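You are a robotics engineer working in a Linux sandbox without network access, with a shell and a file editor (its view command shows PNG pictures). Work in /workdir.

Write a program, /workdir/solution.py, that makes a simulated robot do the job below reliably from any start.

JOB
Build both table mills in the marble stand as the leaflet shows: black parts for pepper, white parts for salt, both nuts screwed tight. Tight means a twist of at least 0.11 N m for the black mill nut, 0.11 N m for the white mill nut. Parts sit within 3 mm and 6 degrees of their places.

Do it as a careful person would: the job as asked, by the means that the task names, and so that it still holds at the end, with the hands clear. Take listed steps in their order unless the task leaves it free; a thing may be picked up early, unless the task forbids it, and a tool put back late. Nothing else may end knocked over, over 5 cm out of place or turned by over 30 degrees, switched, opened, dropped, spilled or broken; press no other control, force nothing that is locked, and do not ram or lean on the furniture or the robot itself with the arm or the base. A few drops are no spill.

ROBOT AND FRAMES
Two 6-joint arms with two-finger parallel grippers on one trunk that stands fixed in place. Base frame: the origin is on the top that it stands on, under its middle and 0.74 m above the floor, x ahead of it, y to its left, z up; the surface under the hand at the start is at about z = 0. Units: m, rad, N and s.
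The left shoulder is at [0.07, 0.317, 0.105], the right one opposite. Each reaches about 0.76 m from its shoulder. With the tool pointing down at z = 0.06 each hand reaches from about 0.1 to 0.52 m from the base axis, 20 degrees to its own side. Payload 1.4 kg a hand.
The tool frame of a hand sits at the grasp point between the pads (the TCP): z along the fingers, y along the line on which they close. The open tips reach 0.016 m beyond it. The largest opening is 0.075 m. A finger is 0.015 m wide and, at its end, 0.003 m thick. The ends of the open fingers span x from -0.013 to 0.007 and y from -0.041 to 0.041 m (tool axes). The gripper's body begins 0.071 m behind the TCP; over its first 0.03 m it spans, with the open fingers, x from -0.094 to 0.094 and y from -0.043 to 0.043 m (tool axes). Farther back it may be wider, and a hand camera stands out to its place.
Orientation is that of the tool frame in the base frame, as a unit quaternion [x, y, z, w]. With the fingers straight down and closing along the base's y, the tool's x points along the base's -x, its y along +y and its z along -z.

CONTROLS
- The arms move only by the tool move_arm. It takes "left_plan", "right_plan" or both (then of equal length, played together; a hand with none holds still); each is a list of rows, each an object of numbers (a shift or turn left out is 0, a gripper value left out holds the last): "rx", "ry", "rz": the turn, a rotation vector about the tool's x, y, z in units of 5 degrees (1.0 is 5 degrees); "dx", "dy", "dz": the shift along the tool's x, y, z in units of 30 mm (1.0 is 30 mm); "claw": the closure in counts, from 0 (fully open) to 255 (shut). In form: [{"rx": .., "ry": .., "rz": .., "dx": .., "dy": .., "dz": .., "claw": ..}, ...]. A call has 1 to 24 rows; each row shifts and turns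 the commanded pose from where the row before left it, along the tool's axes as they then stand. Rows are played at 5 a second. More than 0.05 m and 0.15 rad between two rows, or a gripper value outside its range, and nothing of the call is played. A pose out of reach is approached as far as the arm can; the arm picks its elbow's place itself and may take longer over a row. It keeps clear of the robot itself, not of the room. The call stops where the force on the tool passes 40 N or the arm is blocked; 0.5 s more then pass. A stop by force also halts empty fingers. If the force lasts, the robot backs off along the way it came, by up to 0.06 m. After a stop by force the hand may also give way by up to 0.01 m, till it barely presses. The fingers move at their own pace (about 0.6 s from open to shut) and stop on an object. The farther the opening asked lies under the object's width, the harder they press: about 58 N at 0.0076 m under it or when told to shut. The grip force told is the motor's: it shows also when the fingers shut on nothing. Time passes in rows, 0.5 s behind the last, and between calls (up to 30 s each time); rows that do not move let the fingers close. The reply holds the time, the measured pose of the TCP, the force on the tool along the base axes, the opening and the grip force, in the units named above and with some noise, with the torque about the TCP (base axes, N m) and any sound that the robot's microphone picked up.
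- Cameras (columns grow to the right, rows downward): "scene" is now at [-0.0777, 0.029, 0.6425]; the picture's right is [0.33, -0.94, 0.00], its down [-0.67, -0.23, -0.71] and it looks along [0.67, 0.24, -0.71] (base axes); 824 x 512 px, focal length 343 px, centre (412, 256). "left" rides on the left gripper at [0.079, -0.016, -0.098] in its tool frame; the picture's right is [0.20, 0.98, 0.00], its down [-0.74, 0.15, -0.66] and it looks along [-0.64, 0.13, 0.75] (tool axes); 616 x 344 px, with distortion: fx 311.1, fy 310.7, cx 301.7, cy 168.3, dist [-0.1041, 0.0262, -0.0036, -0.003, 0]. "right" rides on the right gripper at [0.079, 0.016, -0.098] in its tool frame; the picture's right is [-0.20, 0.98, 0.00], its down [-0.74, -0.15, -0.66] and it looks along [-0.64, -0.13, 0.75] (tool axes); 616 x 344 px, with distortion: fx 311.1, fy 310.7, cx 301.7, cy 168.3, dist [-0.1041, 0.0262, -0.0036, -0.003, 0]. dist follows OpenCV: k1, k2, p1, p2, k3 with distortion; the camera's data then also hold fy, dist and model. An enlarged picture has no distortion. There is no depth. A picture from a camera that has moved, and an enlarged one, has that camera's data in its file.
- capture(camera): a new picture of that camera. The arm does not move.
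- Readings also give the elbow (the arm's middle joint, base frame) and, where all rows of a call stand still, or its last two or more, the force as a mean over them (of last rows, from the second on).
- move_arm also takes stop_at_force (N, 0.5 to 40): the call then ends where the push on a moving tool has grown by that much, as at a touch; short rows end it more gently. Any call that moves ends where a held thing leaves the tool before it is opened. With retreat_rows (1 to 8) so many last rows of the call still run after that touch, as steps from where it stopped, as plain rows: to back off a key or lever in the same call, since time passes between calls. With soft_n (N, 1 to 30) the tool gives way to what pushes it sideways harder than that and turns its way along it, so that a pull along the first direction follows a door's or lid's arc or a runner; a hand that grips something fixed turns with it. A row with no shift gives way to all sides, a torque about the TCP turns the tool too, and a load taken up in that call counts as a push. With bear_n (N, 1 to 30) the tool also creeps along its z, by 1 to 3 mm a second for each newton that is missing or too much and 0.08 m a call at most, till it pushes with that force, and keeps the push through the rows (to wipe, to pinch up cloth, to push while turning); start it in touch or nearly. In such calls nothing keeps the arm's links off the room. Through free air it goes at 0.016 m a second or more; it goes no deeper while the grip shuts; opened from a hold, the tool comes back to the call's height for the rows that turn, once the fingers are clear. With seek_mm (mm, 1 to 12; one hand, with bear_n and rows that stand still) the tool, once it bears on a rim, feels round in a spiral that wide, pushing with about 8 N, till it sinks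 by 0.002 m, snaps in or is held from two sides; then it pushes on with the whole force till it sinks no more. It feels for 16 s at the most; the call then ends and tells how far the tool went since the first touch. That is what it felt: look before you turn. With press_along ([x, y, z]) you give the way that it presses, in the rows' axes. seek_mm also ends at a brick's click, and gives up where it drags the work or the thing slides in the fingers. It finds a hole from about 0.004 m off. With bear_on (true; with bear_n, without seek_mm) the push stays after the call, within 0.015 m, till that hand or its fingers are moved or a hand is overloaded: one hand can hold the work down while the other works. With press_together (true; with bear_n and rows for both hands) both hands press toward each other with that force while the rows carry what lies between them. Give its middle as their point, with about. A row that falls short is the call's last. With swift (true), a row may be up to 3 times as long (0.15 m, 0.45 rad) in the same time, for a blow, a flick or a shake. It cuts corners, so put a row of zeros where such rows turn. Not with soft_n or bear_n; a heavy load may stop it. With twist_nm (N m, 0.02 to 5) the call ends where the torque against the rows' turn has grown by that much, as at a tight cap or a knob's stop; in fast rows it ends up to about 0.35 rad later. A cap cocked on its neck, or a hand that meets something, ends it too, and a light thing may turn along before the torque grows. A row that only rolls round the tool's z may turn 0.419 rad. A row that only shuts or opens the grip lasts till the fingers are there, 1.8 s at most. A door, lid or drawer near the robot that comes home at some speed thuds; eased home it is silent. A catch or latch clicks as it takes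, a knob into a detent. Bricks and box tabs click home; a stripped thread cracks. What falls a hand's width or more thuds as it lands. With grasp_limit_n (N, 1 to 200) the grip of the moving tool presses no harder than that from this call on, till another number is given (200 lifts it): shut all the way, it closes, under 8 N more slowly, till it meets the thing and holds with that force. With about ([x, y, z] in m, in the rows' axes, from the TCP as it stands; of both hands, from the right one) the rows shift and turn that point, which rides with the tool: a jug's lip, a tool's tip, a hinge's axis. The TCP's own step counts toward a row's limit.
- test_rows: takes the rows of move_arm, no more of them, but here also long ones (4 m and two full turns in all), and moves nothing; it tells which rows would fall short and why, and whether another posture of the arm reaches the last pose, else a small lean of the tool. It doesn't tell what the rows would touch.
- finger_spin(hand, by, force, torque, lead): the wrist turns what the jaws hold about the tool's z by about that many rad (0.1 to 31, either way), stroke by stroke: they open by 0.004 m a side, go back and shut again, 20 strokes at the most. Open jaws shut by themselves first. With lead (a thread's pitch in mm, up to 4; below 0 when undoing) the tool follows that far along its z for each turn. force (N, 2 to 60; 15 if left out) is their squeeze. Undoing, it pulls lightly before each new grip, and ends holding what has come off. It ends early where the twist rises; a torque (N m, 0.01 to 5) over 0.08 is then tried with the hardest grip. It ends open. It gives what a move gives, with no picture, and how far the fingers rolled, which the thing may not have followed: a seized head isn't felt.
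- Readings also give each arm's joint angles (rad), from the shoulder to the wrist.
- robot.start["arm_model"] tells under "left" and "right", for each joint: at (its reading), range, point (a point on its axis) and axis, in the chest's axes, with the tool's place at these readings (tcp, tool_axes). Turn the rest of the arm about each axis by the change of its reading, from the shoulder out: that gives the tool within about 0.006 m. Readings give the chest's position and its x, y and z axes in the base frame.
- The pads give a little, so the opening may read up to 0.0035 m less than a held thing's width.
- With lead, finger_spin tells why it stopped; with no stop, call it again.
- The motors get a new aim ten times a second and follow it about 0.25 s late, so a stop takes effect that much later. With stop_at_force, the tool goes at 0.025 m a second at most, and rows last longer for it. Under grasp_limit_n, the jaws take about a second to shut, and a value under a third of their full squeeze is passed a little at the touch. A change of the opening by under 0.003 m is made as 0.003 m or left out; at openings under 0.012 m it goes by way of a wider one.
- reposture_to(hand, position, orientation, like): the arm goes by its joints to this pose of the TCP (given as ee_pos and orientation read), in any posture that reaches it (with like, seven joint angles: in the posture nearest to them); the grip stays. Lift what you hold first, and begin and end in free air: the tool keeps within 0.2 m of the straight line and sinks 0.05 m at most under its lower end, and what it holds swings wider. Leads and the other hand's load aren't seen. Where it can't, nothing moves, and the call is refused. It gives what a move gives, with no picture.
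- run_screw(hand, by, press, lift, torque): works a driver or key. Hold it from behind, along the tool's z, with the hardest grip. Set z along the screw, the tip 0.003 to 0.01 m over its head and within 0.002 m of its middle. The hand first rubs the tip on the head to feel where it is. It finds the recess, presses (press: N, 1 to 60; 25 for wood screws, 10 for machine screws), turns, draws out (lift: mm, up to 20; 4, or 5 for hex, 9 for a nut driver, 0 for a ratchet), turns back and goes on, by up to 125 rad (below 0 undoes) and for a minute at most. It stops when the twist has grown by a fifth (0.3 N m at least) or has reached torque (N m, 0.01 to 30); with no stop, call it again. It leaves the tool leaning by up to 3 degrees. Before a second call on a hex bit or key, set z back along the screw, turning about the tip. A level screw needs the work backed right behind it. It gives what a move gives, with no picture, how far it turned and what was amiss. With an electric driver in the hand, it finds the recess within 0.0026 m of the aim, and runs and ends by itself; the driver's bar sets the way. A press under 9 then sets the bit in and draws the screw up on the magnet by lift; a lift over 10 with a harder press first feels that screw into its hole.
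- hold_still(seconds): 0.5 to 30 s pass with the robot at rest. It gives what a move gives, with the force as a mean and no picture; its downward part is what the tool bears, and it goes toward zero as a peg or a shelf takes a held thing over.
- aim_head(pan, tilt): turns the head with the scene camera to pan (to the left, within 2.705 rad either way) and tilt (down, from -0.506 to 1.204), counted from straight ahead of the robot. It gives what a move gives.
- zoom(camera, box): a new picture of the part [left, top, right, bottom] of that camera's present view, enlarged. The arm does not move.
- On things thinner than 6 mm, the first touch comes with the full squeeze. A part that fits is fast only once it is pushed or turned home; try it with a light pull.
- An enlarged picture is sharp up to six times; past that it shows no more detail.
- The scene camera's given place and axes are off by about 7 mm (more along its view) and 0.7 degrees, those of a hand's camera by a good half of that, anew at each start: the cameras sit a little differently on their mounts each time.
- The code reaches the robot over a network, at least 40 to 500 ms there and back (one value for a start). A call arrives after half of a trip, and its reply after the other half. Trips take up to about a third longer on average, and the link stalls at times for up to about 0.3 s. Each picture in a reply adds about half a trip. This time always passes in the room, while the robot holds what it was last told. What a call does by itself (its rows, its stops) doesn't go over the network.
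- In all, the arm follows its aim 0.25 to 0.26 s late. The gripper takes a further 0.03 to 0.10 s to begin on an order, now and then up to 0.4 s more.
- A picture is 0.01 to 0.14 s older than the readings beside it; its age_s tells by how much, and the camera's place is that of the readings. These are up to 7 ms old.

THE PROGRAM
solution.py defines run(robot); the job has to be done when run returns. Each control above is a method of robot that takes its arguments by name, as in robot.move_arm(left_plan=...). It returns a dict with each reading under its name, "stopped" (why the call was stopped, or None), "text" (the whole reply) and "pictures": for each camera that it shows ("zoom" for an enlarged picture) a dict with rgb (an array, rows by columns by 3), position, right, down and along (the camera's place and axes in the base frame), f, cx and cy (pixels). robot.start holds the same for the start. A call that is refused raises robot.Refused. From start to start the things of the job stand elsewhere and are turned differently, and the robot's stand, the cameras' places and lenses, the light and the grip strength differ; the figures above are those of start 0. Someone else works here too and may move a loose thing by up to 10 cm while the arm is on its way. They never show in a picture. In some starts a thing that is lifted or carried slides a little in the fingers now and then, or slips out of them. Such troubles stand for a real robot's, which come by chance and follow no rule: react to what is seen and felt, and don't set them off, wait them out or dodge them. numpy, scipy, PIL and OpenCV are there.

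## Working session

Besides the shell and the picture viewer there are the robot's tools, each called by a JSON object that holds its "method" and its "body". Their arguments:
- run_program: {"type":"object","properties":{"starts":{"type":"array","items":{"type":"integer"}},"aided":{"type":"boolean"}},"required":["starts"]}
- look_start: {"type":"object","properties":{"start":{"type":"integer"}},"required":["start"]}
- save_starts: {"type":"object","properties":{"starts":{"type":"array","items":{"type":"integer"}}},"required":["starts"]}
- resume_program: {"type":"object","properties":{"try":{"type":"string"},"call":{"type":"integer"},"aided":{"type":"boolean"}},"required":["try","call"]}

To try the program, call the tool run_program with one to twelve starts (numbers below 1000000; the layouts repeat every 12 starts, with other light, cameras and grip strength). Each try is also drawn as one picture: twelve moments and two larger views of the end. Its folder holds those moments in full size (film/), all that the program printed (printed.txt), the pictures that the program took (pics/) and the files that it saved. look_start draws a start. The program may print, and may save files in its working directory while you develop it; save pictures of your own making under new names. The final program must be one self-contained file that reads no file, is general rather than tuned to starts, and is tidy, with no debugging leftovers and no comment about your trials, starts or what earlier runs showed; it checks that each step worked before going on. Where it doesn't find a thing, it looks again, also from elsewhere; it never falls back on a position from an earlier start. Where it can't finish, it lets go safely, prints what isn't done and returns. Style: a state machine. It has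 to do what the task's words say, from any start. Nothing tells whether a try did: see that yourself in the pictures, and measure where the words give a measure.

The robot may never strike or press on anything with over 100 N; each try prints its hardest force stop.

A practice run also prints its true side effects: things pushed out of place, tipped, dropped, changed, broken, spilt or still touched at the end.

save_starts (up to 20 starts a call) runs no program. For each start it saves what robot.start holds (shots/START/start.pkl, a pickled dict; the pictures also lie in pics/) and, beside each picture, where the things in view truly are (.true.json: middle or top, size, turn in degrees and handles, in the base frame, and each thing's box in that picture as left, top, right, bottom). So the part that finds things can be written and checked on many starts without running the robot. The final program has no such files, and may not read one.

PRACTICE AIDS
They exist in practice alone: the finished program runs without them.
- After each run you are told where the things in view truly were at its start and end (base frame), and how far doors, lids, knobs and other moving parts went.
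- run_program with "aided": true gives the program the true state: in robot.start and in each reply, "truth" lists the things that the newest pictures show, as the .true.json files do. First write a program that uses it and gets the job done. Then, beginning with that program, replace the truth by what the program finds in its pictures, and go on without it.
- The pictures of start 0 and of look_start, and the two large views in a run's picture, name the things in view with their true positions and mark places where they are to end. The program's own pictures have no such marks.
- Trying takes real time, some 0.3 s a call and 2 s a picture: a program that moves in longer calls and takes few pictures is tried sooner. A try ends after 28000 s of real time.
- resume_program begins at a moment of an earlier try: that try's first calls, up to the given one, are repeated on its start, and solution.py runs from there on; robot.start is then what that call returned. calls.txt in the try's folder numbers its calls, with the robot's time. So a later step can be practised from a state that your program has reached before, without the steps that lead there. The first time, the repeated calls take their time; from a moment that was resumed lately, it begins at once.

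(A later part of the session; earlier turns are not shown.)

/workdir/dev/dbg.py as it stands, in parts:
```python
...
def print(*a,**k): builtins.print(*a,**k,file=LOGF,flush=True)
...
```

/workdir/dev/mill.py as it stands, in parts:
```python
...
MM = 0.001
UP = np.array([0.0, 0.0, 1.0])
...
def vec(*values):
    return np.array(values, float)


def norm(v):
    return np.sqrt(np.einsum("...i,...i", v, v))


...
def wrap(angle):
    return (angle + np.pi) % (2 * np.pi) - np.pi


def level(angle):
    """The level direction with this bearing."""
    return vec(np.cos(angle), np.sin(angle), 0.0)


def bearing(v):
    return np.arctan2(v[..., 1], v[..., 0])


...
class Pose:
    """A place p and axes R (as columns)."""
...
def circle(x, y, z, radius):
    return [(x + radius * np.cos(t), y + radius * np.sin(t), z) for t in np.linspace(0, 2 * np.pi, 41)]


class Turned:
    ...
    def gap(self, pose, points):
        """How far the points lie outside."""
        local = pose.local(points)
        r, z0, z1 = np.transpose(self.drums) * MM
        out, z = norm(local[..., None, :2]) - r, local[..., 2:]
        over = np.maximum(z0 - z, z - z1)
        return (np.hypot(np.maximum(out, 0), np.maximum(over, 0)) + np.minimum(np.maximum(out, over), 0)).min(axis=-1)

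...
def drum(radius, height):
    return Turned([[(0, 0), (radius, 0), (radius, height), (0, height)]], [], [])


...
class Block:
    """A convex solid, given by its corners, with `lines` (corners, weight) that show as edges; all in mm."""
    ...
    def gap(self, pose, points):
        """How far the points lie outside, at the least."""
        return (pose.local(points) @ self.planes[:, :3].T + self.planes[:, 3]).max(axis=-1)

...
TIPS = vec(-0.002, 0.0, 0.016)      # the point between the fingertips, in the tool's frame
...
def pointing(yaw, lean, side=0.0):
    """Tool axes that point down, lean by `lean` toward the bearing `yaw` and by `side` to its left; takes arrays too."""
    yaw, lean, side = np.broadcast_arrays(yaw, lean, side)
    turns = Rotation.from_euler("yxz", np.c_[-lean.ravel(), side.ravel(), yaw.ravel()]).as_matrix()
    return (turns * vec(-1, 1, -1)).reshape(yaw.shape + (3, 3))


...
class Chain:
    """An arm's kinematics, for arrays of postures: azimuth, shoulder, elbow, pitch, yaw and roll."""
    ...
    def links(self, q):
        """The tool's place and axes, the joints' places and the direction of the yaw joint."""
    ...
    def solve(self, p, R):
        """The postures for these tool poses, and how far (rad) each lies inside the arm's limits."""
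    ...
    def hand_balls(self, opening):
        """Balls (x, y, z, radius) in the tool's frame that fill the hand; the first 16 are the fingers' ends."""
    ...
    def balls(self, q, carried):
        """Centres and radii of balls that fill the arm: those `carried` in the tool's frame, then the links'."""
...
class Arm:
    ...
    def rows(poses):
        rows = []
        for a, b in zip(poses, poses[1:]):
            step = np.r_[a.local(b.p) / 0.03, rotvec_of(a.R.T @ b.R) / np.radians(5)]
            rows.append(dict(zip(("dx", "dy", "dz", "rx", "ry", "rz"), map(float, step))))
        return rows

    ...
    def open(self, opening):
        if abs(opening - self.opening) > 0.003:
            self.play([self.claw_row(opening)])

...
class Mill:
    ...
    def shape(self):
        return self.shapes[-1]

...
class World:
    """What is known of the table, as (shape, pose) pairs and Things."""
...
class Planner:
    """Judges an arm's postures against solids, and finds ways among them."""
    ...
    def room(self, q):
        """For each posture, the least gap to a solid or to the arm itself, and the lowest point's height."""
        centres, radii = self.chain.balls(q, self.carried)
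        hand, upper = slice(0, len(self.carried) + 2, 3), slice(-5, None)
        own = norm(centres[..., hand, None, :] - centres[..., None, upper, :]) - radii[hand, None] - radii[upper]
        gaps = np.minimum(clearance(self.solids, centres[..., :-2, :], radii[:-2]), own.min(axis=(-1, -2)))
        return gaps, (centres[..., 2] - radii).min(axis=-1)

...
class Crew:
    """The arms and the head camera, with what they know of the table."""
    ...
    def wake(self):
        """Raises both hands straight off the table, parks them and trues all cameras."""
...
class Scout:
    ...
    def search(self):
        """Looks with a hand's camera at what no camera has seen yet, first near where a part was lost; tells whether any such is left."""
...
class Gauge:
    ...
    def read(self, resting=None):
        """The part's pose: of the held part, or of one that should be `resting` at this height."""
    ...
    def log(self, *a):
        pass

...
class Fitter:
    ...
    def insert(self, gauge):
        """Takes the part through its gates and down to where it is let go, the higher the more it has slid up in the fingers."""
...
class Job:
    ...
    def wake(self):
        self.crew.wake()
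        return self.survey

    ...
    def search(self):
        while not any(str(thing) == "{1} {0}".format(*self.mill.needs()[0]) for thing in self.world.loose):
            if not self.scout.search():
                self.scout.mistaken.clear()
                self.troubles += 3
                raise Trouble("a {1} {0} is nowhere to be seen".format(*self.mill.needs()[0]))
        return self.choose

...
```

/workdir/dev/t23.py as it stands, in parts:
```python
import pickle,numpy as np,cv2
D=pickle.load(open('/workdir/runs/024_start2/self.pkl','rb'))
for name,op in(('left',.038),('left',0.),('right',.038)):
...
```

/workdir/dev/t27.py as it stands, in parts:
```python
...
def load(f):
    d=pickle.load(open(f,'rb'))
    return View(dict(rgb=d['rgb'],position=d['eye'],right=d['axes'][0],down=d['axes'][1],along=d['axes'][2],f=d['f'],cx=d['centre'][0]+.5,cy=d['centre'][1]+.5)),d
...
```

View /tmp/a.png

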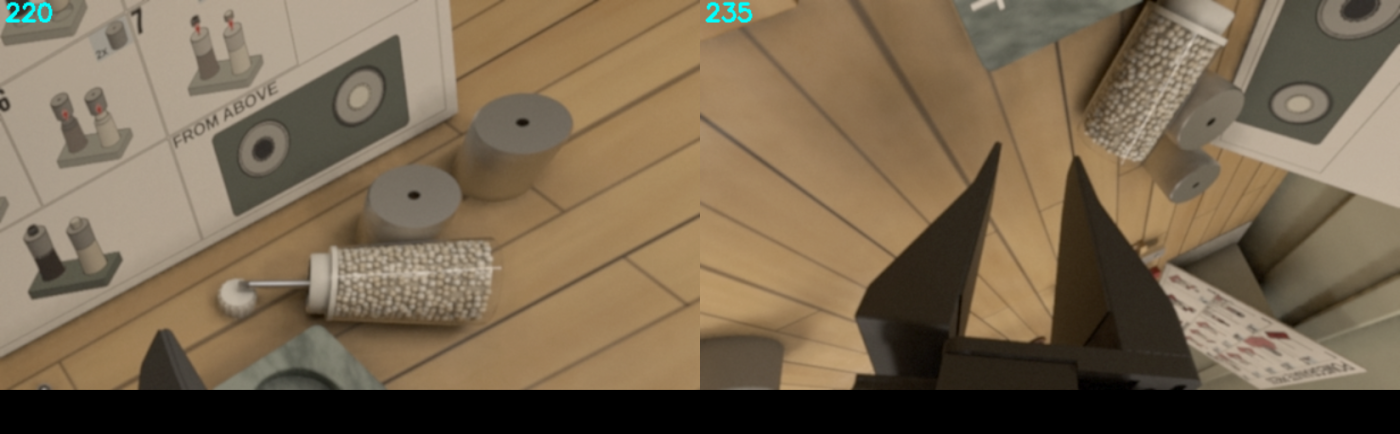

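```bash
cd /workdir/dev; sh g.sh 027_start2 975 1170 190; cat g.sh; cat t24.py
```

```text
 stroke 976 141.81 0 False 1.59 [-1.8 0.2 -0.3] [0.03, 0.04, -0.02] [('w', 55.0, 146.0)]
 977 G [0.3 -0.1 141.8] 0.9 true [0. 0. 141.5 0. 0.] l[0.9 0.5 141.2]0.81/0.76
 979 G [0.3 -0.1 141.7] 0.7 true [0. 0. 141.5 0. 0.] l[0.5 0.1 141.5]0.80/0.68
 stroke 981 141.68 0 False 1.59 [-0.4 0.3 1.] [0.0, 0.02, 0.01] [('w', 336.0, 139.0)]
 982 G [0.2 -0.1 141.7] 1.4 true [-1. 0. 141.5 0. 0.] l[0.9 0.6 140.9]0.81/0.67
 stroke 983 141.67 0 False 1.59 [-0.4 0.8 -1.] [0.0, 0.04, 0.01] [('w', 250.0, 137.0)]
 984 G [0. 0. 141.2] 0.3 true [0. 0. 140.5 0. 0.] l[-0.2 -0.4 141.6]0.81/0.65
 stroke 986 141.19 0 False 1.59 [1.1 0.4 0.4] [0.0, 0.04, 0.0] [('w', 166.0, 136.0)]
 987 G [0. 0. 141.1] 0.3 true [0. 0. 140.5 0. 0.] l[0.2 0.3 140.9]0.80/0.67
 stroke 989 141.12 0 False 1.59 [-1. 0.4 -0.1] [-0.02, -0.02, -0.02] [('w', 80.0, 136.0)]
 990 G [0. -0. 140.8] 0.4 true [0. 0. 140.5 0. 0.] l[0. -0.1 140.9]0.79/0.68
 stroke 993 140.78 13 0 1.59 [-2. -0.7 -0.2] [-0.02, -0.05, 0.02] [('w', 2.0, 127.0)]
 996 G [0. -0. 140.3] 0.4 true [0. 0. 140.5 0. 0.] l[-0. -0.2 140.4]0.80/0.65
 stop 999 row 16 : the torque grew by the am [0.2 0.3 2.]
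 stroke 999 140.29 13 0 0.8 [0.2 0.3 2.] [0.04, -0.06, -0.02] [('w', 272.0, 126.0)]
 1002 G [-0.2 0.1 140.2] 0.5 true [0. 0. 139.5 0. 0.] l[-0.5 -0.4 140.6]0.79/0.65
 stop 1005 row 10 : the torque grew by the am [-2.2 0. 1.1]
 stroke 1005 140.18 14 1 0.29 [-2.2 0. 1.1] [0.05, 0.01, 0.0] [('w', 231.0, 122.0)]
 1008 G [-0.1 0.1 140.2] 0.6 true [0. 0. 139.5 0. 0.] l[-0.3 -0.2 140.5]0.79/0.68
 stop 1011 row 10 : the torque grew by the am [0.1 -1.3 2.]
 stroke 1011 140.25 14 2 0.31 [0.1 -1.3 2.] [0.06, -0.02, 0.0] [('w', 231.0, 122.0)]
the nut of the salt mill is tight
[1015 t1311 cpu190] SEARCH
 bearings 1018 left [1.5 -1.6 -0.4]
 search 1022 True 965 -> 773 [] 2.5
 bearings 1024 left [-1. -2.6 -0.2]
 search 1029 True 773 -> 716 ['black nut'] 2.6
 stand [305.3 420.7] -92.0 lack [] clutter 9 nub0.84
 refused 1051 llllllllllllllllll
[1051 t1336 cpu196] PICK left black nut [124.4 355.4 8.5] lean -0.13 side 0.36 open 0.038
 recog 1054 nut+1.0:0.80/0.81 nut+1.0:0.80/0.81 cone+1.0:0.52/0.51 nut-1.0:0.52/0.50 pale 0.41 det 0.68 off [1.6 5. -2.6]
 refused 1066 lllllllll
[1066 t1353 cpu197] PICK left black nut [124.4 355.4 8.5] lean -0.06 side 0.38 open 0.038
 recog 1069 nut+1.0:0.79/0.80 nut+1.0:0.79/0.80 nut-1.0:0.55/0.54 cone+1.0:0.55/0.54 pale 0.4 det 0.67 off [1.7 4.4 -2.1]
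 refused 1088 lllllllllllllll
[1088 t1375 cpu199] PICK left black nut [124.4 355.4 8.5] lean -0.17 side 0.35 open 0.03
 shove black nut [9.6 -54.2 0.]
 recog 1091 nut+1.0:0.81/0.82 nut+1.0:0.81/0.82 nut-1.0:0.51/0.50 ring+1.0:0.42/0.43 pale 0.46 det 0.77 off [-0.7 11.2 -2.7]
[1098 t1394 cpu199] SURVEY
 stand [305.4 420.8] -92.0 lack [] clutter 9 nub1.00
choose: neither hand can get at the black nut
[1119 t1411 cpu203] RECOVER
[1119 t1411 cpu203] SURVEY
 stand [305.4 420.8] -92.0 lack [('nut', 'black')] clutter 8 
[1134 t1411 cpu208] SEARCH
 bearings 1136 right [1.6 0.2 0.1]
 search 1141 True 835 -> 673 ['black nut'] 2.7
 stand [305.4 420.8] -92.0 lack [] clutter 8 nub0.80
choose: neither hand can get at the black nut
[1143 t1437 cpu211] RECOVER
[1143 t1437 cpu211] SURVEY
 stand [305.4 420.8] -92.0 lack [('nut', 'black')] clutter 9 
[1158 t1437 cpu216] SEARCH
 bearings 1160 right [-1.6 0.8 0.4]
 search 1165 True 836 -> 717 ['black nut'] 2.9
 stand [305.4 420.8] -92.0 lack [] clutter 9 nub0.82
choose: neither hand can get at the black nut
[1169 t1465 cpu220] RECOVER
[1169 t1465 cpu220] SURVEY
 stand [305.3 420.8] -92.0 lack [('nut', 'black')] clutter 9 
#!/bin/sh
# g.sh RUN from to [cols]: compact log between call numbers
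awk -v a=$2 -v b=$3 '{n=$1; if($1=="stop"||$1=="look"||$1=="grip"||$1=="stroke"||$1=="recog"||$1=="!"||$1=="search"||$1=="peck")n=$2; gsub(/\[/,"",n); if(n+0>0)c=n+0; if(c>=a&&c<=b)print}' /workdir/runs/$1*/log.txt | sed 's/  */ /g; s/\[ /[/g; s/ \]/]/g; s/the force on the tool chan/F/' | cut -c1-${4:-150}
import pickle,numpy as np,mill
from mill import *
np.set_printoptions(precision=3,suppress=True,linewidth=170)
j=pickle.load(open('/workdir/runs/021_start2/snap/404.pkl','rb')); w=j.world
for s,p in w.room: c=p.point(s.corners); print(c.min(0),c.max(0), c[:4].tolist() if len(c)==8 and c[:,2].max()<.5 else '')
for s,p in w.clutter: c=p.point(s.corners); print(c.min(0),c.max(0))
arm=j.crew.left
for xy in((.56,.514),(.5737,.538)):
    t=Thing('spring','steel',Pose((*xy,0))); w.loose=[x for x in w.loose if x.kind!='spring']+[t]
    pl,_=j.picker.planner_for(arm,t,.028)
    rng=np.random.default_rng(0)
    yaw,lean,side=rng.uniform((-np.pi,-.7,-.4),(np.pi,.7,.4),(20000,3)).T
    R=pointing(yaw,lean)@rot(side[:,None]*vec(1,0,0)); p=t.pose.on_axis(.011)-R@TIPS
    ways=[p-R[...,2]*b for b in np.linspace(0,.08,5)]+[p+UP*.03]
    q,s,room=pl.judge(np.stack(ways,1),R[:,None])
    print(xy,(s>.04).sum(),(room>-.003).sum())
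    for sel in (np.abs(side)<.05,np.abs(side)<.2,np.abs(side)<.5):
        i=np.nonzero(sel)[0]; i=i[np.argsort(-room[i])[:3]]
        print(np.c_[yaw,lean,side,s,room][i])
```

```bash
cd /workdir; cat runs/024_start2/solution.py | head -60; head -c 2500 runs/024_start2/printed.txt; cat dev/stub.py; sed -n 1088,1100p runs/027_start2/calls.txt
```

```text
import sys; sys.path.insert(0,'/workdir/dev')
import mill, pickle, numpy as np, re
from mill import *
def run(robot):
    crew=Crew(robot); crew.wake(); rng=np.random.default_rng(2)
    data=[]
    for arm,op,N in ((crew.left,.038,700),(crew.left,0.,300),(crew.right,.038,150)):
        arm.open(op); hb=arm.chain.hand_balls(op); n=0
        if arm is crew.right:
            crew.left.sweep([crew.left.posture,PARK+vec(1.0,0,0,0,0,0)])
        for it in range(200000):
            spot=vec(.124,.354,.008 if op else .017)+rng.normal(0,.004,3)*vec(1,1,0)
            yaw,lean,side=rng.uniform((-np.pi,-.9,-.9),(np.pi,1.1,.9))
            R=pointing(yaw,lean)@rot(vec(side,0,0)); g=tips_at(spot,R)
            q,s=arm.chain.solve(g.p,g.R)
            if s<0.03: continue
            c,r=arm.chain.balls(q,hb)
            if (c[6:,2]-r[6:]).min()<-.002: continue
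            if op and abs(R[2,1])>.5: continue
            if clearance(World.BODY,c[None,:-2],r[:-2])[0]<-0.002: continue
            q0=arm.posture
            poses=[arm.pose]+[Pose(*arm.chain.links(q0+(q-q0)*t)[:2]) for t in (.2,.4,.6,.8,.9,1)]
            t=robot.test_rows(**{arm.name+'_plan':arm.rows(poses)})['text']
            m=re.search(r'short: row ([\d, ]+)',t); bad=bool(m) and '6' in m.group(1)
            data.append((q,op,bad,t,arm.name,spot,yaw,lean,side)); n+=1
            if n>=N: break
        print(arm.name,op,n,it,sum(not d[2] for d in data[-n:]))
    pickle.dump(data,open('self.pkl','wb'))
left 0.038 700 7603 374
left 0.0 300 1301 196
right 0.038 9 199999 8
import sys; sys.path.insert(0,'/workdir/dev')
import mill, dbg, traceback
dbg.OPT.update(pkl=True,snap=True,cap=2200)
def run(robot):
    try: mill.run(robot)
    except Exception as e: dbg.print(traceback.format_exc()); print(repr(e))
    finally: dbg.print(dbg.now(),'END')
1088 1375.5 s test_rows
1089 1380.5 s move_arm
1090 1380.8 s zoom
1091 1381.2 s zoom
1092 1381.8 s test_rows
1093 1383.5 s move_arm
1094 1385.0 s move_arm
1095 1386.1 s move_arm
1096 1388.0 s move_arm
1097 1391.6 s move_arm
1098 1393.6 s move_arm
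1099 1399.2 s move_arm
1100 1399.5 s zoom
```

```bash
cd /workdir/dev; cat > t30.py <<'E'
import pickle,numpy as np,mill,re
from mill import *
np.set_printoptions(precision=2,suppress=True,linewidth=170)
D=pickle.load(open('/workdir/runs/024_start2/self.pkl','rb'))
for d in [d for d in D if d[2]][:4]+[d for d in D if not d[2]][:1]: print(d[3][:700],'\n')
L=[d for d in D if d[4]=='left' and d[1]>0]
q=np.array([d[0] for d in L]); bad=np.array([d[2] for d in L]); spot=np.array([d[5] for d in L]); yl=np.array([d[6:] for d in L])
rad=bearing(vec(.064,.054,0))
import matplotlib; matplotlib.use('Agg'); import matplotlib.pyplot as P
f,a=P.subplots(2,3,figsize=(15,9)); c=np.where(bad,'r','g')
a[0,0].scatter(wrap(yl[:,0]-rad),yl[:,1],c=c,s=8); a[0,0].set_title('yaw-lean')
a[0,1].scatter(wrap(yl[:,0]-rad),yl[:,2],c=c,s=8); a[0,1].set_title('yaw-side')
a[0,2].scatter(q[:,5],q[:,4],c=c,s=8); a[0,2].set_title('roll,q4')
a[1,0].scatter(q[:,2],q[:,3],c=c,s=8); a[1,0].set_title('elbow,pitch')
a[1,1].scatter(q[:,1],q[:,2],c=c,s=8); a[1,1].set_title('sh,elbow')
a[1,2].scatter(q[:,0],q[:,5],c=c,s=8); a[1,2].set_title('az,roll')
P.savefig('/tmp/a.png',dpi=80)
E
python t30.py
```

```text
left hand would fall short: row 6 (row 6: the arm would meet the robot's body; short by 0.014 m and 0.052 rad; no clear posture reaches the last pose from here; it does with the tool turned by [-0.244, 0.017, 0.105] rad about the base axes) 

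left hand would fall short: row 6 (row 6: the arm would meet the robot's body; short by 0.011 m and 0.052 rad; no clear posture reaches the last pose from here; it does with the tool turned by [-0.14, 0.192, -0.105] rad about the base axes) 

left hand would fall short: row 6 (row 6: the arm would meet the robot's body; short by 0.013 m and 0.052 rad; no clear posture reaches the last pose from here; it does with the tool turned by [-0.087, 0.244, 0.035] rad about the base axes) 

left hand would fall short: row 6 (row 6: the arm would meet the robot's body; short by 0.051 m and 0.227 rad; no clear posture reaches the last pose from here; it does with the tool turned by [-0.175, 0.105, 0.157] rad about the base axes) 

every row is in reach 
Traceback (most recent call last):
  File "/workdir/dev/t30.py", line 9, in <module>
    import matplotlib; matplotlib.use('Agg'); import matplotlib.pyplot as P
    ^^^^^^^^^^^^^^^^^
ModuleNotFoundError: No module named 'matplotlib'
```

```bash
cd /workdir/dev; cat > plot.py <<'E'
import cv2,numpy as np
def panel(x,y,cols,title,W=420,H=320):
    im=np.full((H,W,3),255,np.uint8); x0,x1,y0,y1=x.min(),x.max(),y.min(),y.max()
    for a,b,c in zip(x,y,cols): cv2.circle(im,(int(10+(a-x0)/(x1-x0+1e-9)*(W-20)),int(H-10-(b-y0)/(y1-y0+1e-9)*(H-40))),2,c,-1)
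    cv2.putText(im,f'{title} x[{x0:.2f},{x1:.2f}] y[{y0:.2f},{y1:.2f}]',(4,14),0,.42,(0,0,0)); cv2.rectangle(im,(0,0),(W-1,H-1),(0,0,0)); return im
def save(P,cols=3):
    while len(P)%cols: P.append(P[0]*0+255)
    cv2.imwrite('/tmp/a.png',np.vstack([np.hstack(P[i:i+cols]) for i in range(0,len(P),cols)]))
E
cat > t30.py <<'E'
import pickle,numpy as np,mill,re
from mill import *
from plot import *
np.set_printoptions(precision=2,suppress=True,linewidth=170)
D=pickle.load(open('/workdir/runs/024_start2/self.pkl','rb'))
L=[d for d in D if d[4]=='left' and d[1]>0]
q=np.array([d[0] for d in L]); bad=np.array([d[2] for d in L]); spot=np.array([d[5] for d in L]); yl=np.array([d[6:] for d in L])
rad=bearing(vec(.064,.054,0)); c=[(0,0,255) if b else (0,160,0) for b in bad]
ch=Chain(1); R=ch.links(q)[1]
save([panel(wrap(yl[:,0]-rad),yl[:,1],c,'yaw-lean'),panel(wrap(yl[:,0]-rad),yl[:,2],c,'yaw-side'),panel(q[:,5],q[:,4],c,'roll,q4'),panel(q[:,2],q[:,3],c,'elbow,pitch'),panel(q[:,1],q[:,2],c,'sh,elbow'),panel(q[:,0],q[:,5],c,'az,roll')])
E
python t30.py
```

```text
(no output)
```

View /tmp/a.png

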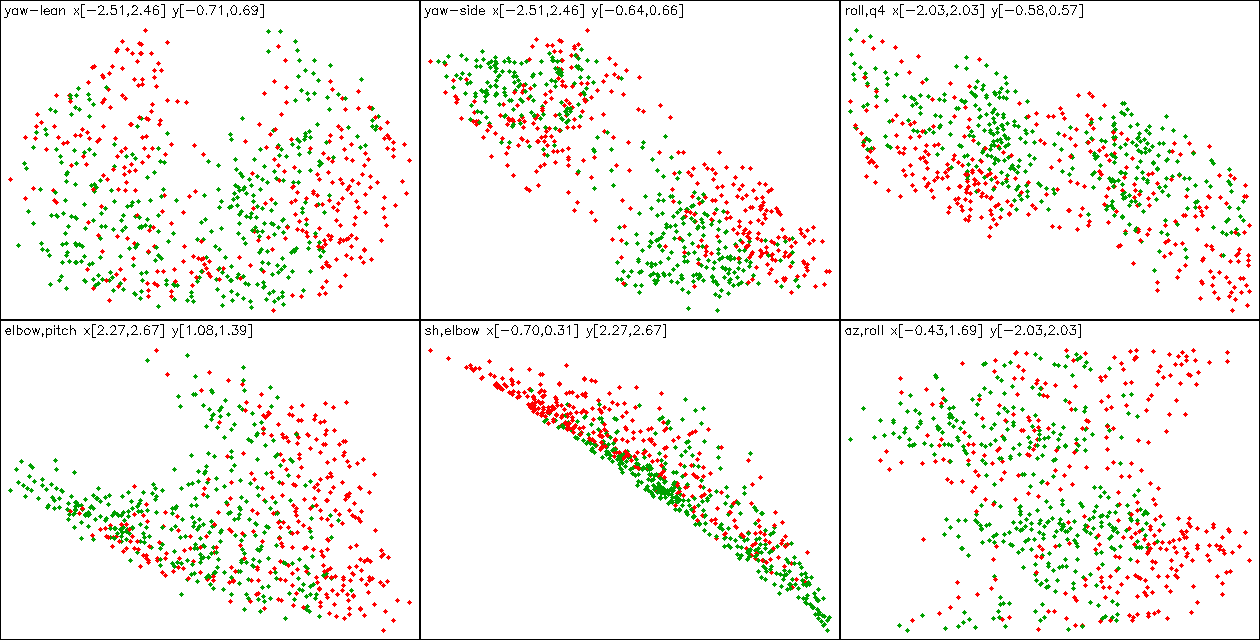

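```bash
cd /workdir; cat > solution.py <<'E'
import sys; sys.path.insert(0,'/workdir/dev')
import mill, pickle, numpy as np, re
from mill import *
def run(robot):
    crew=Crew(robot); crew.wake(); rng=np.random.default_rng(3)
    data=[]; arm=crew.left
    for op,N in ((.038,900),(0.,200),(.06,200)):
        arm.open(op); hb=arm.chain.hand_balls(op); n=0
        while n<N:
            az=rng.uniform(-1.6,1.9); z=rng.choice([.005,.005,.012,.04,.08])
            yaw,lean,side=rng.uniform((-2.6,-.8,-.7),(2.6,.9,.7))
            R=pointing(az+yaw,lean,side)
            rs=np.arange(.19,.05,-.003)
            P=arm.chain.base+rs[:,None]*level(az)+UP*z-R@TIPS
            q,s=arm.chain.solve(P,np.broadcast_to(R,(len(P),3,3)))
            c,r=arm.chain.balls(q,hb)
            if (c[0,6:,2]-r[6:]).min()<-.002: continue
            pl=Planner(arm,World.BODY+[World.MAST],op,rng); room=pl.room(q)[0]
            ok=(s>.03)&(room>-.03)&(room<.03)
            if ok.sum()<12 or not ok[rs<.125].any(): continue
            idx=np.nonzero(ok)[0]; idx=idx[idx-idx[0]==np.arange(len(idx))][:19]
            if len(idx)<12: continue
            q0=arm.posture
            poses=[Pose(*arm.chain.links(q0+(q[idx[0]]-q0)*t)[:2]) for t in (0,.2,.4,.6,.8)]+[Pose(P[i],R) for i in idx]
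            t=robot.test_rows(left_plan=arm.rows(poses))['text']
            data.append(dict(q=q[idx],op=op,t=t,rs=rs[idx],az=az,z=z,ang=(yaw,lean,side))); n+=1
    pickle.dump(data,open('self.pkl','wb'))
    print(data[0]['t'],data[1]['t'],data[2]['t'])
E
```

```text
(no output)
```

{"method": "run_program", "body": {"starts": [2], "aided": true}}

```text
start 2: the program ran to its end; ended at 373 s after 1318 calls; force stops 0; side effects: none; picture: runs/028_start2/film.png
truly, at the start (base frame, m): marble mill stand middle [0.304, 0.42, 0.013], turned -92.0 degrees; peppercorn jar middle [0.406, 0.322, 0.074], turned -6.0 degrees; mill spring middle [0.357, 0.159, 0.008], turned -17.0 degrees; black grinding ring middle [0.275, 0.624, 0.012], turned -71.0 degrees; black grinding cone middle [0.127, 0.495, 0.01], turned -115.0 degrees; steel mill crown middle [0.31, 0.053, 0.025], turned -144.0 degrees; rock salt jar middle [0.137, -0.029, 0.074], turned 165.0 degrees; mill spring middle [0.56, 0.514, 0.008], turned 93.0 degrees; white grinding ring middle [0.35, 0.582, 0.012], turned -179.0 degrees; white grinding cone middle [0.393, 0.078, 0.01], turned -159.0 degrees; steel mill crown middle [0.338, 0.236, 0.025], turned 138.0 degrees; white mill nut middle [0.414, 0.225, 0.009], turned 76.0 degrees; red crossbar middle [0.35, -0.25, 0.021], turned 0.0 degrees; black thumb nut middle [0.415, -0.38, 0.009], turned -180.0 degrees; bar rest middle [0.35, -0.205, 0.007], turned 0.0 degrees; funnel bridge middle [0.35, -0.165, 0.018], turned 0.0 degrees
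truly, at the end (base frame, m): marble mill stand middle [0.304, 0.42, 0.013], turned -92.0 degrees; peppercorn jar middle [0.406, 0.322, 0.074], turned -6.0 degrees; mill spring middle [0.357, 0.159, 0.008], turned -17.0 degrees; black grinding ring middle [0.275, 0.624, 0.012], turned -71.0 degrees; black grinding cone middle [0.127, 0.495, 0.01], turned -115.0 degrees; steel mill crown middle [0.31, 0.053, 0.025], turned -144.0 degrees; rock salt jar middle [0.137, -0.029, 0.074], turned 165.0 degrees; mill spring middle [0.56, 0.514, 0.008], turned 93.0 degrees; white grinding ring middle [0.35, 0.582, 0.012], turned -179.0 degrees; white grinding cone middle [0.393, 0.078, 0.01], turned -159.0 degrees; steel mill crown middle [0.338, 0.236, 0.025], turned 138.0 degrees; white mill nut middle [0.414, 0.225, 0.009], turned 76.0 degrees
every row is in reach left hand would fall short: row 18, 19, 20, 21, 22, 23 (row 18: the arm would meet the robot's body; short by 0.004 m and 0.0 rad; no clear posture reaches the last pose from here; it does with the tool turned by [0.227, 0.122, 0.035] rad about the base axes) left hand would fall short: row 5, 6, 7, 8, 9, 10, 11, 12, 13, 14, 15, 16, 17, 18, 19, 20, 21, 22, 23 (row 5: the arm would meet the robot's body; short by 0.009 m and 0.07 rad; no clear posture reaches the last pose from here; it does with the tool turned by [-0.419, 0.262, -0.192] rad about the base axes)
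```

```bash
cd /workdir/dev; cat > t31.py <<'E'
import pickle,numpy as np,mill,re
from mill import *
from plot import *
np.set_printoptions(precision=1,suppress=True,linewidth=170)
D=pickle.load(open('/workdir/runs/028_start2/self.pkl','rb'))
ch=Chain(1)
class A: chain=ch; load=None
B=[];cens=[0,0]
for d in D:
    m=re.search(r'short: row ([\d, ]+)',d['t']); rows=list(map(int,re.findall(r'\d+',m.group(1)))) if m else []
    rows=[r-5 for r in rows if r>=5]
    d['first']=rows[0] if rows else None
    if not rows: cens[1]+=1
    elif rows[0]==0: cens[0]+=1
    else: B.append(d)
print(len(D),cens,len(B))
pickle.dump(D,open('/tmp/self.pkl','wb'))
X=[]
for d in B:
    q=d['q'][d['first']-1]; hb=ch.hand_balls(d['op']); c,r=ch.balls(q,hb); n=len(hb)
    g_drum=World.BODY[3][0].gap(World.BODY[3][1],c[:n+3])-r[:n+3]
    g_up=norm(c[:n+3,None]-c[None,-4:])-r[:n+3,None]-r[-4:]
    g_pl=World.BODY[1][0].gap(World.BODY[1][1],c[:n+3])-r[:n+3]
    X.append((g_drum.min(),g_drum.argmin(),g_up.min(),*np.unravel_index(g_up.argmin(),g_up.shape),g_pl.min(),d['az'],q[0],*d['ang'],d['rs'][d['first']-1],d['z'],d['op']))
X=np.array(X); g=np.minimum(X[:,0],X[:,2])
print(np.percentile(g*1000,[1,5,25,50,75,95,99]))
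ball=np.where(X[:,0]<X[:,2],X[:,1],X[:,3])
for b in np.unique(ball):
    s=ball==b; print(int(b),s.sum(),(ch.hand_balls(.038)[int(b)]*1000 if b<len(ch.hand_balls(.038)) else ''),np.percentile(g[s]*1000,[10,50,90]))
c=[(0,0,255) if b>=41 else (255,0,0) if b>=26 else (0,160,0) for b in ball]
save([panel(X[:,6],g*1000,c,'az-gap'),panel(X[:,7],g*1000,c,'q0-gap'),panel(X[:,8],g*1000,c,'yaw-gap'),panel(X[:,8],X[:,11],c,'yaw-r'),panel(X[:,9],X[:,11],c,'lean-r'),panel(X[:,6],X[:,11],c,'az-r')])
E
python t31.py
```

```text
1300 [72, 404] 824
[-20.7 -17.5 -12.8  -7.6  11.8  34.7  44.5]
1 2 [ 0. 21. 12.  5.] [-9.1 -2.2  4.6]
2 7 [  2. -23.   1.   7.] [-12.7  -9.3  15.8]
3 7 [ 2. 23.  1.  7.] [-12.7 -11.1  -9.7]
4 1 [-12. -22.   0.   8.] [24.6 24.6 24.6]
6 2 [  0. -26. -15.  10.] [-14.8 -13.5 -12.2]
7 7 [  0.  26. -15.  10.] [-16.4 -14.2 -10.7]
9 1 [-18.  25. -15.  10.] [-13.4 -13.4 -13.4]
12 16 [ -4. -32. -35.  15.] [-17.  -12.4  36.1]
13 25 [ -4.  32. -35.  15.] [-19.9  -0.4  47.3]
14 2 [-28. -30. -35.  14.] [-19.4 -18.3 -17.2]
15 7 [-28.  30. -35.  14.] [-15.6  31.6  41.1]
16 3 [-52. -27. -38.  12.] [-10.6  -7.7  23.8]
17 2 [-52.  27. -38.  12.] [-2.2 36.7 75.6]
18 58 [ -4. -34. -55.  17.] [-14.6   9.2  32.7]
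19 78 [ -4.  34. -55.  17.] [-16.7  -9.   29.2]
20 22 [-30. -33. -55.  17.] [-16.7  -8.6  22.4]
21 20 [-30.  33. -55.  17.] [-15.2 -10.   28.2]
22 5 [-56. -29. -55.  16.] [-4.9  0.7 32.7]
23 14 [-56.  29. -55.  16.] [-12.9  -8.5  -4.4]
24 2 [-81. -25. -57.  14.] [-5.6 -2.2  1.1]
25 4 [-81.  25. -57.  14.] [-5.8 -3.8  9.3]
26 23 [-80. -30. -72.  18.] [-10.2  -2.4  27.5]
28 19 [-80.  30. -72.  18.] [-18.4  -5.3  24.6]
29 12 [-55. -30. -72.  18.] [-10.6   5.3  18.8]
31 18 [-55.  30. -72.  18.] [-12.3  -7.2  25.8]
32 17 [-30. -30. -72.  18.] [-17.2  -5.2  24.6]
34 27 [-30.  30. -72.  18.] [-16.8  -5.6  30.5]
35 41 [ -4. -30. -72.  18.] [-15.9 -10.8  23. ]
37 102 [ -4.  30. -72.  18.] [-14.4  -8.7  27. ]
39 3 [ -44.    0. -130.   31.] [-3.3 27.4 33.1]
40 3 [ -44.    0. -160.   31.] [16.  21.8 34.4]
41 6 [ 28.   0. -90.  15.] [-18.1  -3.   10.9]
42 9 [ 55.  -8. -95.  15.] [-9.9 -7.2 21.5]
43 259 [  86.  -18. -106.   22.] [-15.4  -8.5  12.8]
```

View /tmp/a.png

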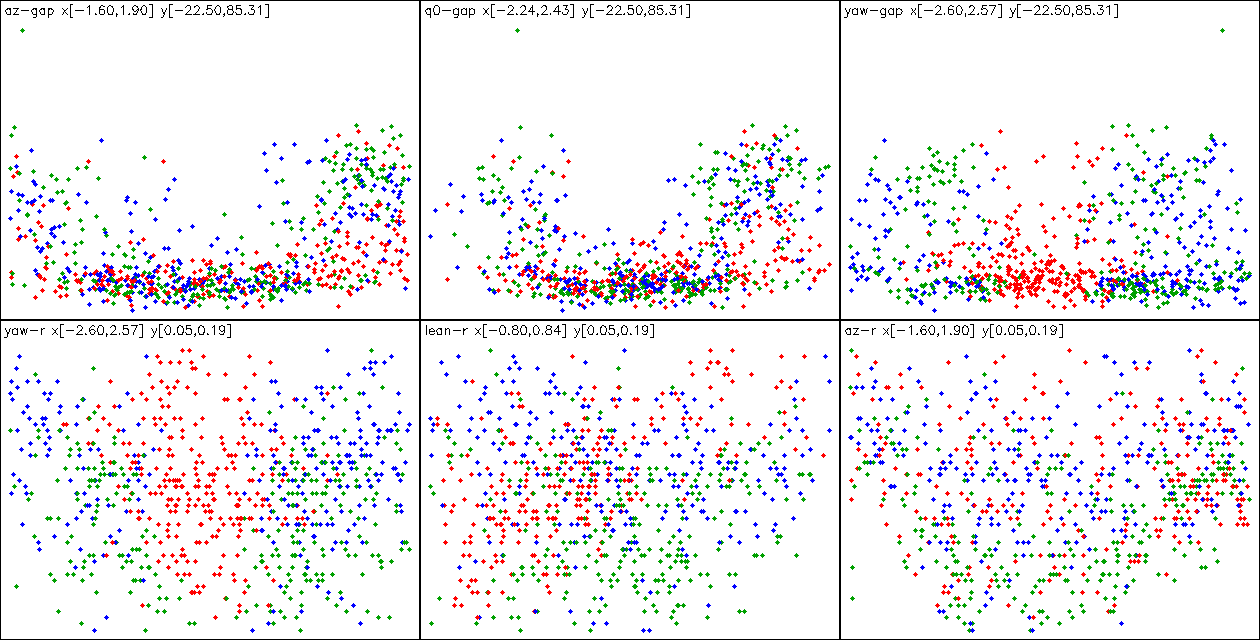

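```bash
cd /workdir/dev; cat > t32.py <<'E'
import pickle,numpy as np,mill,re
from mill import *
from plot import *
from scipy.optimize import minimize
np.set_printoptions(precision=1,suppress=True,linewidth=170)
D=pickle.load(open('/tmp/self.pkl','rb')); ch=Chain(1)
B=[d for d in D if d['first']]
Q=np.array([d['q'][d['first']-1] for d in B])
CR=[ch.balls(q,ch.hand_balls(d['op'])) for q,d in zip(Q,B)]
C=np.array([c for c,_ in CR]); r=CR[0][1]; n=44
sh,el=C[:,-1],C[:,n+3]; H=C[:,:n+3]; rh=r[:n+3]
ahead=np.c_[np.cos(Q[:,0]),np.sin(Q[:,0]),0*Q[:,0]]
def seg(P,a,b):
    d=(b-a)[:,None]; t=np.clip(np.sum((P-a[:,None])*d,-1)/np.sum(d*d,-1),0,1); return norm(P-a[:,None]-t[...,None]*d)
def gaps(x):
    h1,a,b,h2,rs,ru,rd,hd,px,py,cam=x
    hull=Block([(sx*px,sy*py,z) for sx in(-1,1) for sy in(-1,1) for z in(0,h1)]+[(sx*a,sy*b,h2) for sx in(-1,1) for sy in(-1,1)])
    rr=rh.copy(); rr[43]+=cam*MM
    g1=hull.gap(Pose((.06,.3,0)),H.reshape(-1,3)).reshape(H.shape[:2])-rr
    g2=norm(H-sh[:,None])-rs*MM-rr
    g3=seg(H,sh,el)-ru*MM-rr
    g4=drum(rd,hd).gap(Pose((.06,.3,0)),H.reshape(-1,3)).reshape(H.shape[:2])-rr
    return np.stack([g1,g2,g3,g4],1)*1000
def cost(x):
    g=gaps(x).min((1,2)); return np.mean(np.log(1+(g/3)**2))
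x=np.array([12,30,35,65,42,30,30,110,34,95,0.])
print(cost(x))
for _ in range(2):
    x=minimize(cost,x,method='Powell',options=dict(xtol=.05,ftol=1e-3,maxfev=1200)).x; print(cost(x),x)
G=gaps(x); g=G.min((1,2)); which=G.min(2).argmin(1); ball=G.min(1).argmin(1)
print(np.percentile(g,[1,5,25,50,75,95,99]),np.bincount(which))
for w in range(4):
    for lo,hi in((0,12),(12,26),(26,38),(38,41),(41,43),(43,44),(44,47)):
        s=(which==w)&(ball>=lo)&(ball<hi)
        if s.sum(): print(w,lo,hi,s.sum(),np.percentile(g[s],[10,50,90]))
c=[[(0,0,255),(255,0,0),(0,160,0),(0,0,0)][w] for w in which]; az=np.array([d['az'] for d in B]); ang=np.array([d['ang'] for d in B])
g=np.clip(g,-15,25)
save([panel(az,g,c,'az'),panel(ang[:,0],g,c,'yaw'),panel(ang[:,1],g,c,'lean')])
E
python t32.py
```

```text
1.6454724604736475
0.773183324810919 [ 51.5  31.6  88.2  56.3  41.9  26.5  30.  110.   18.4 103.3   1.2]
0.7380477586309918 [ 51.5  33.   87.3  51.1  41.7  25.4  30.  110.   10.1 105.2   2.1]
[-9.2 -6.1 -2.3  0.1  2.5  7.5 11.6] [394 329 101]
0 0 12 144 [-2.8  1.3  6.4]
0 12 26 200 [-5.2 -0.6  3.2]
0 26 38 37 [-3.6  0.6  4.3]
0 41 43 3 [-3.3 -0.3  9.1]
0 43 44 10 [-7.6 -3.5  1.2]
1 0 12 22 [-2.3  1.1  4.4]
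1 12 26 113 [-4.3 -1.4  4.9]
1 26 38 108 [-5.4  0.7  4.5]
1 38 41 1 [2.4 2.4 2.4]
1 41 43 4 [-4.4  4.5  7. ]
1 43 44 81 [-5.9  0.5  7.4]
2 43 44 101 [-4.4  0.4  8.6]
```

```bash
cd /workdir/dev; cat > t33.py <<'E'
exec(open('t32.py').read().split('def gaps')[0])
base=np.tile(vec(.06,.3,0),(len(Q),1)); side=np.cross(UP,ahead)
def gaps(x):
    z0,L,R,rs,ru,sx,sz,sw,cam,ux,R2,z2=x*MM
    rr=rh.copy(); rr[43]+=cam
    g1=seg(H,base+vec(0,-L,z0),base+vec(0,L,z0))-R-rr
    s=sh+sx*ahead+sz*UP
    g2=seg(H,s-side*(abs(sw)+1e-4),s+side*(abs(sw)+1e-4))-rs-rr
    g3=seg(H,sh+ux*ahead,el)-ru-rr
    g4=seg(H,base,base+UP*z2)-R2-rr
    return np.stack([g1,g2,g3,g4],1)*1000
def cost(x):
    g=gaps(x).min((1,2)); return np.mean(np.log(1+(g/3)**2))
x=np.array([22,65,33,40,26,0,0,5,0,0,28,70.])
print(cost(x))
for _ in range(3):
    x=minimize(cost,x,method='Powell',options=dict(xtol=.05,ftol=1e-3,maxfev=1200)).x; print(cost(x),x)
exec('G=gaps'+open('t32.py').read().split('G=gaps')[1])
E
python t33.py
```

```text
1.6306946313035162
0.7426970459856586 [41.  71.9 35.9 47.2 20.6 -7.4 -2.5  2.3 -3.6 21.3 36.2 70. ]
0.7422613723191078 [40.9 71.9 36.  47.3 20.5 -7.5 -2.5  2.4 -3.5 21.1 35.6 70. ]
0.7419205522715101 [40.8 71.9 36.1 47.3 20.6 -7.7 -2.5  2.4 -3.6 21.  36.6 70. ]
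[-8.7 -6.3 -2.3  0.2  2.4  7.9 11.8] [392 249 183]
0 0 12 172 [-3.5  0.6  6.1]
0 12 26 165 [-6.3 -0.7  4.2]
0 26 38 38 [-4.8  1.9  7.1]
0 41 43 6 [-8.2 -6.8 -2.5]
0 43 44 11 [-4.  -2.3  1.2]
1 0 12 14 [-3.8  0.4  3.3]
1 12 26 108 [-3.8 -0.5  5.9]
1 26 38 83 [-3.9  0.3  3.4]
1 41 43 8 [-8.8  0.2  4.2]
1 43 44 36 [-3.1  1.4  9.4]
2 0 12 8 [-1.3  2.2  4.7]
2 12 26 18 [-3.8 -0.1  5.2]
2 26 38 20 [-5.  -0.1  3.1]
2 43 44 137 [-5.7 -0.1  6.1]
```

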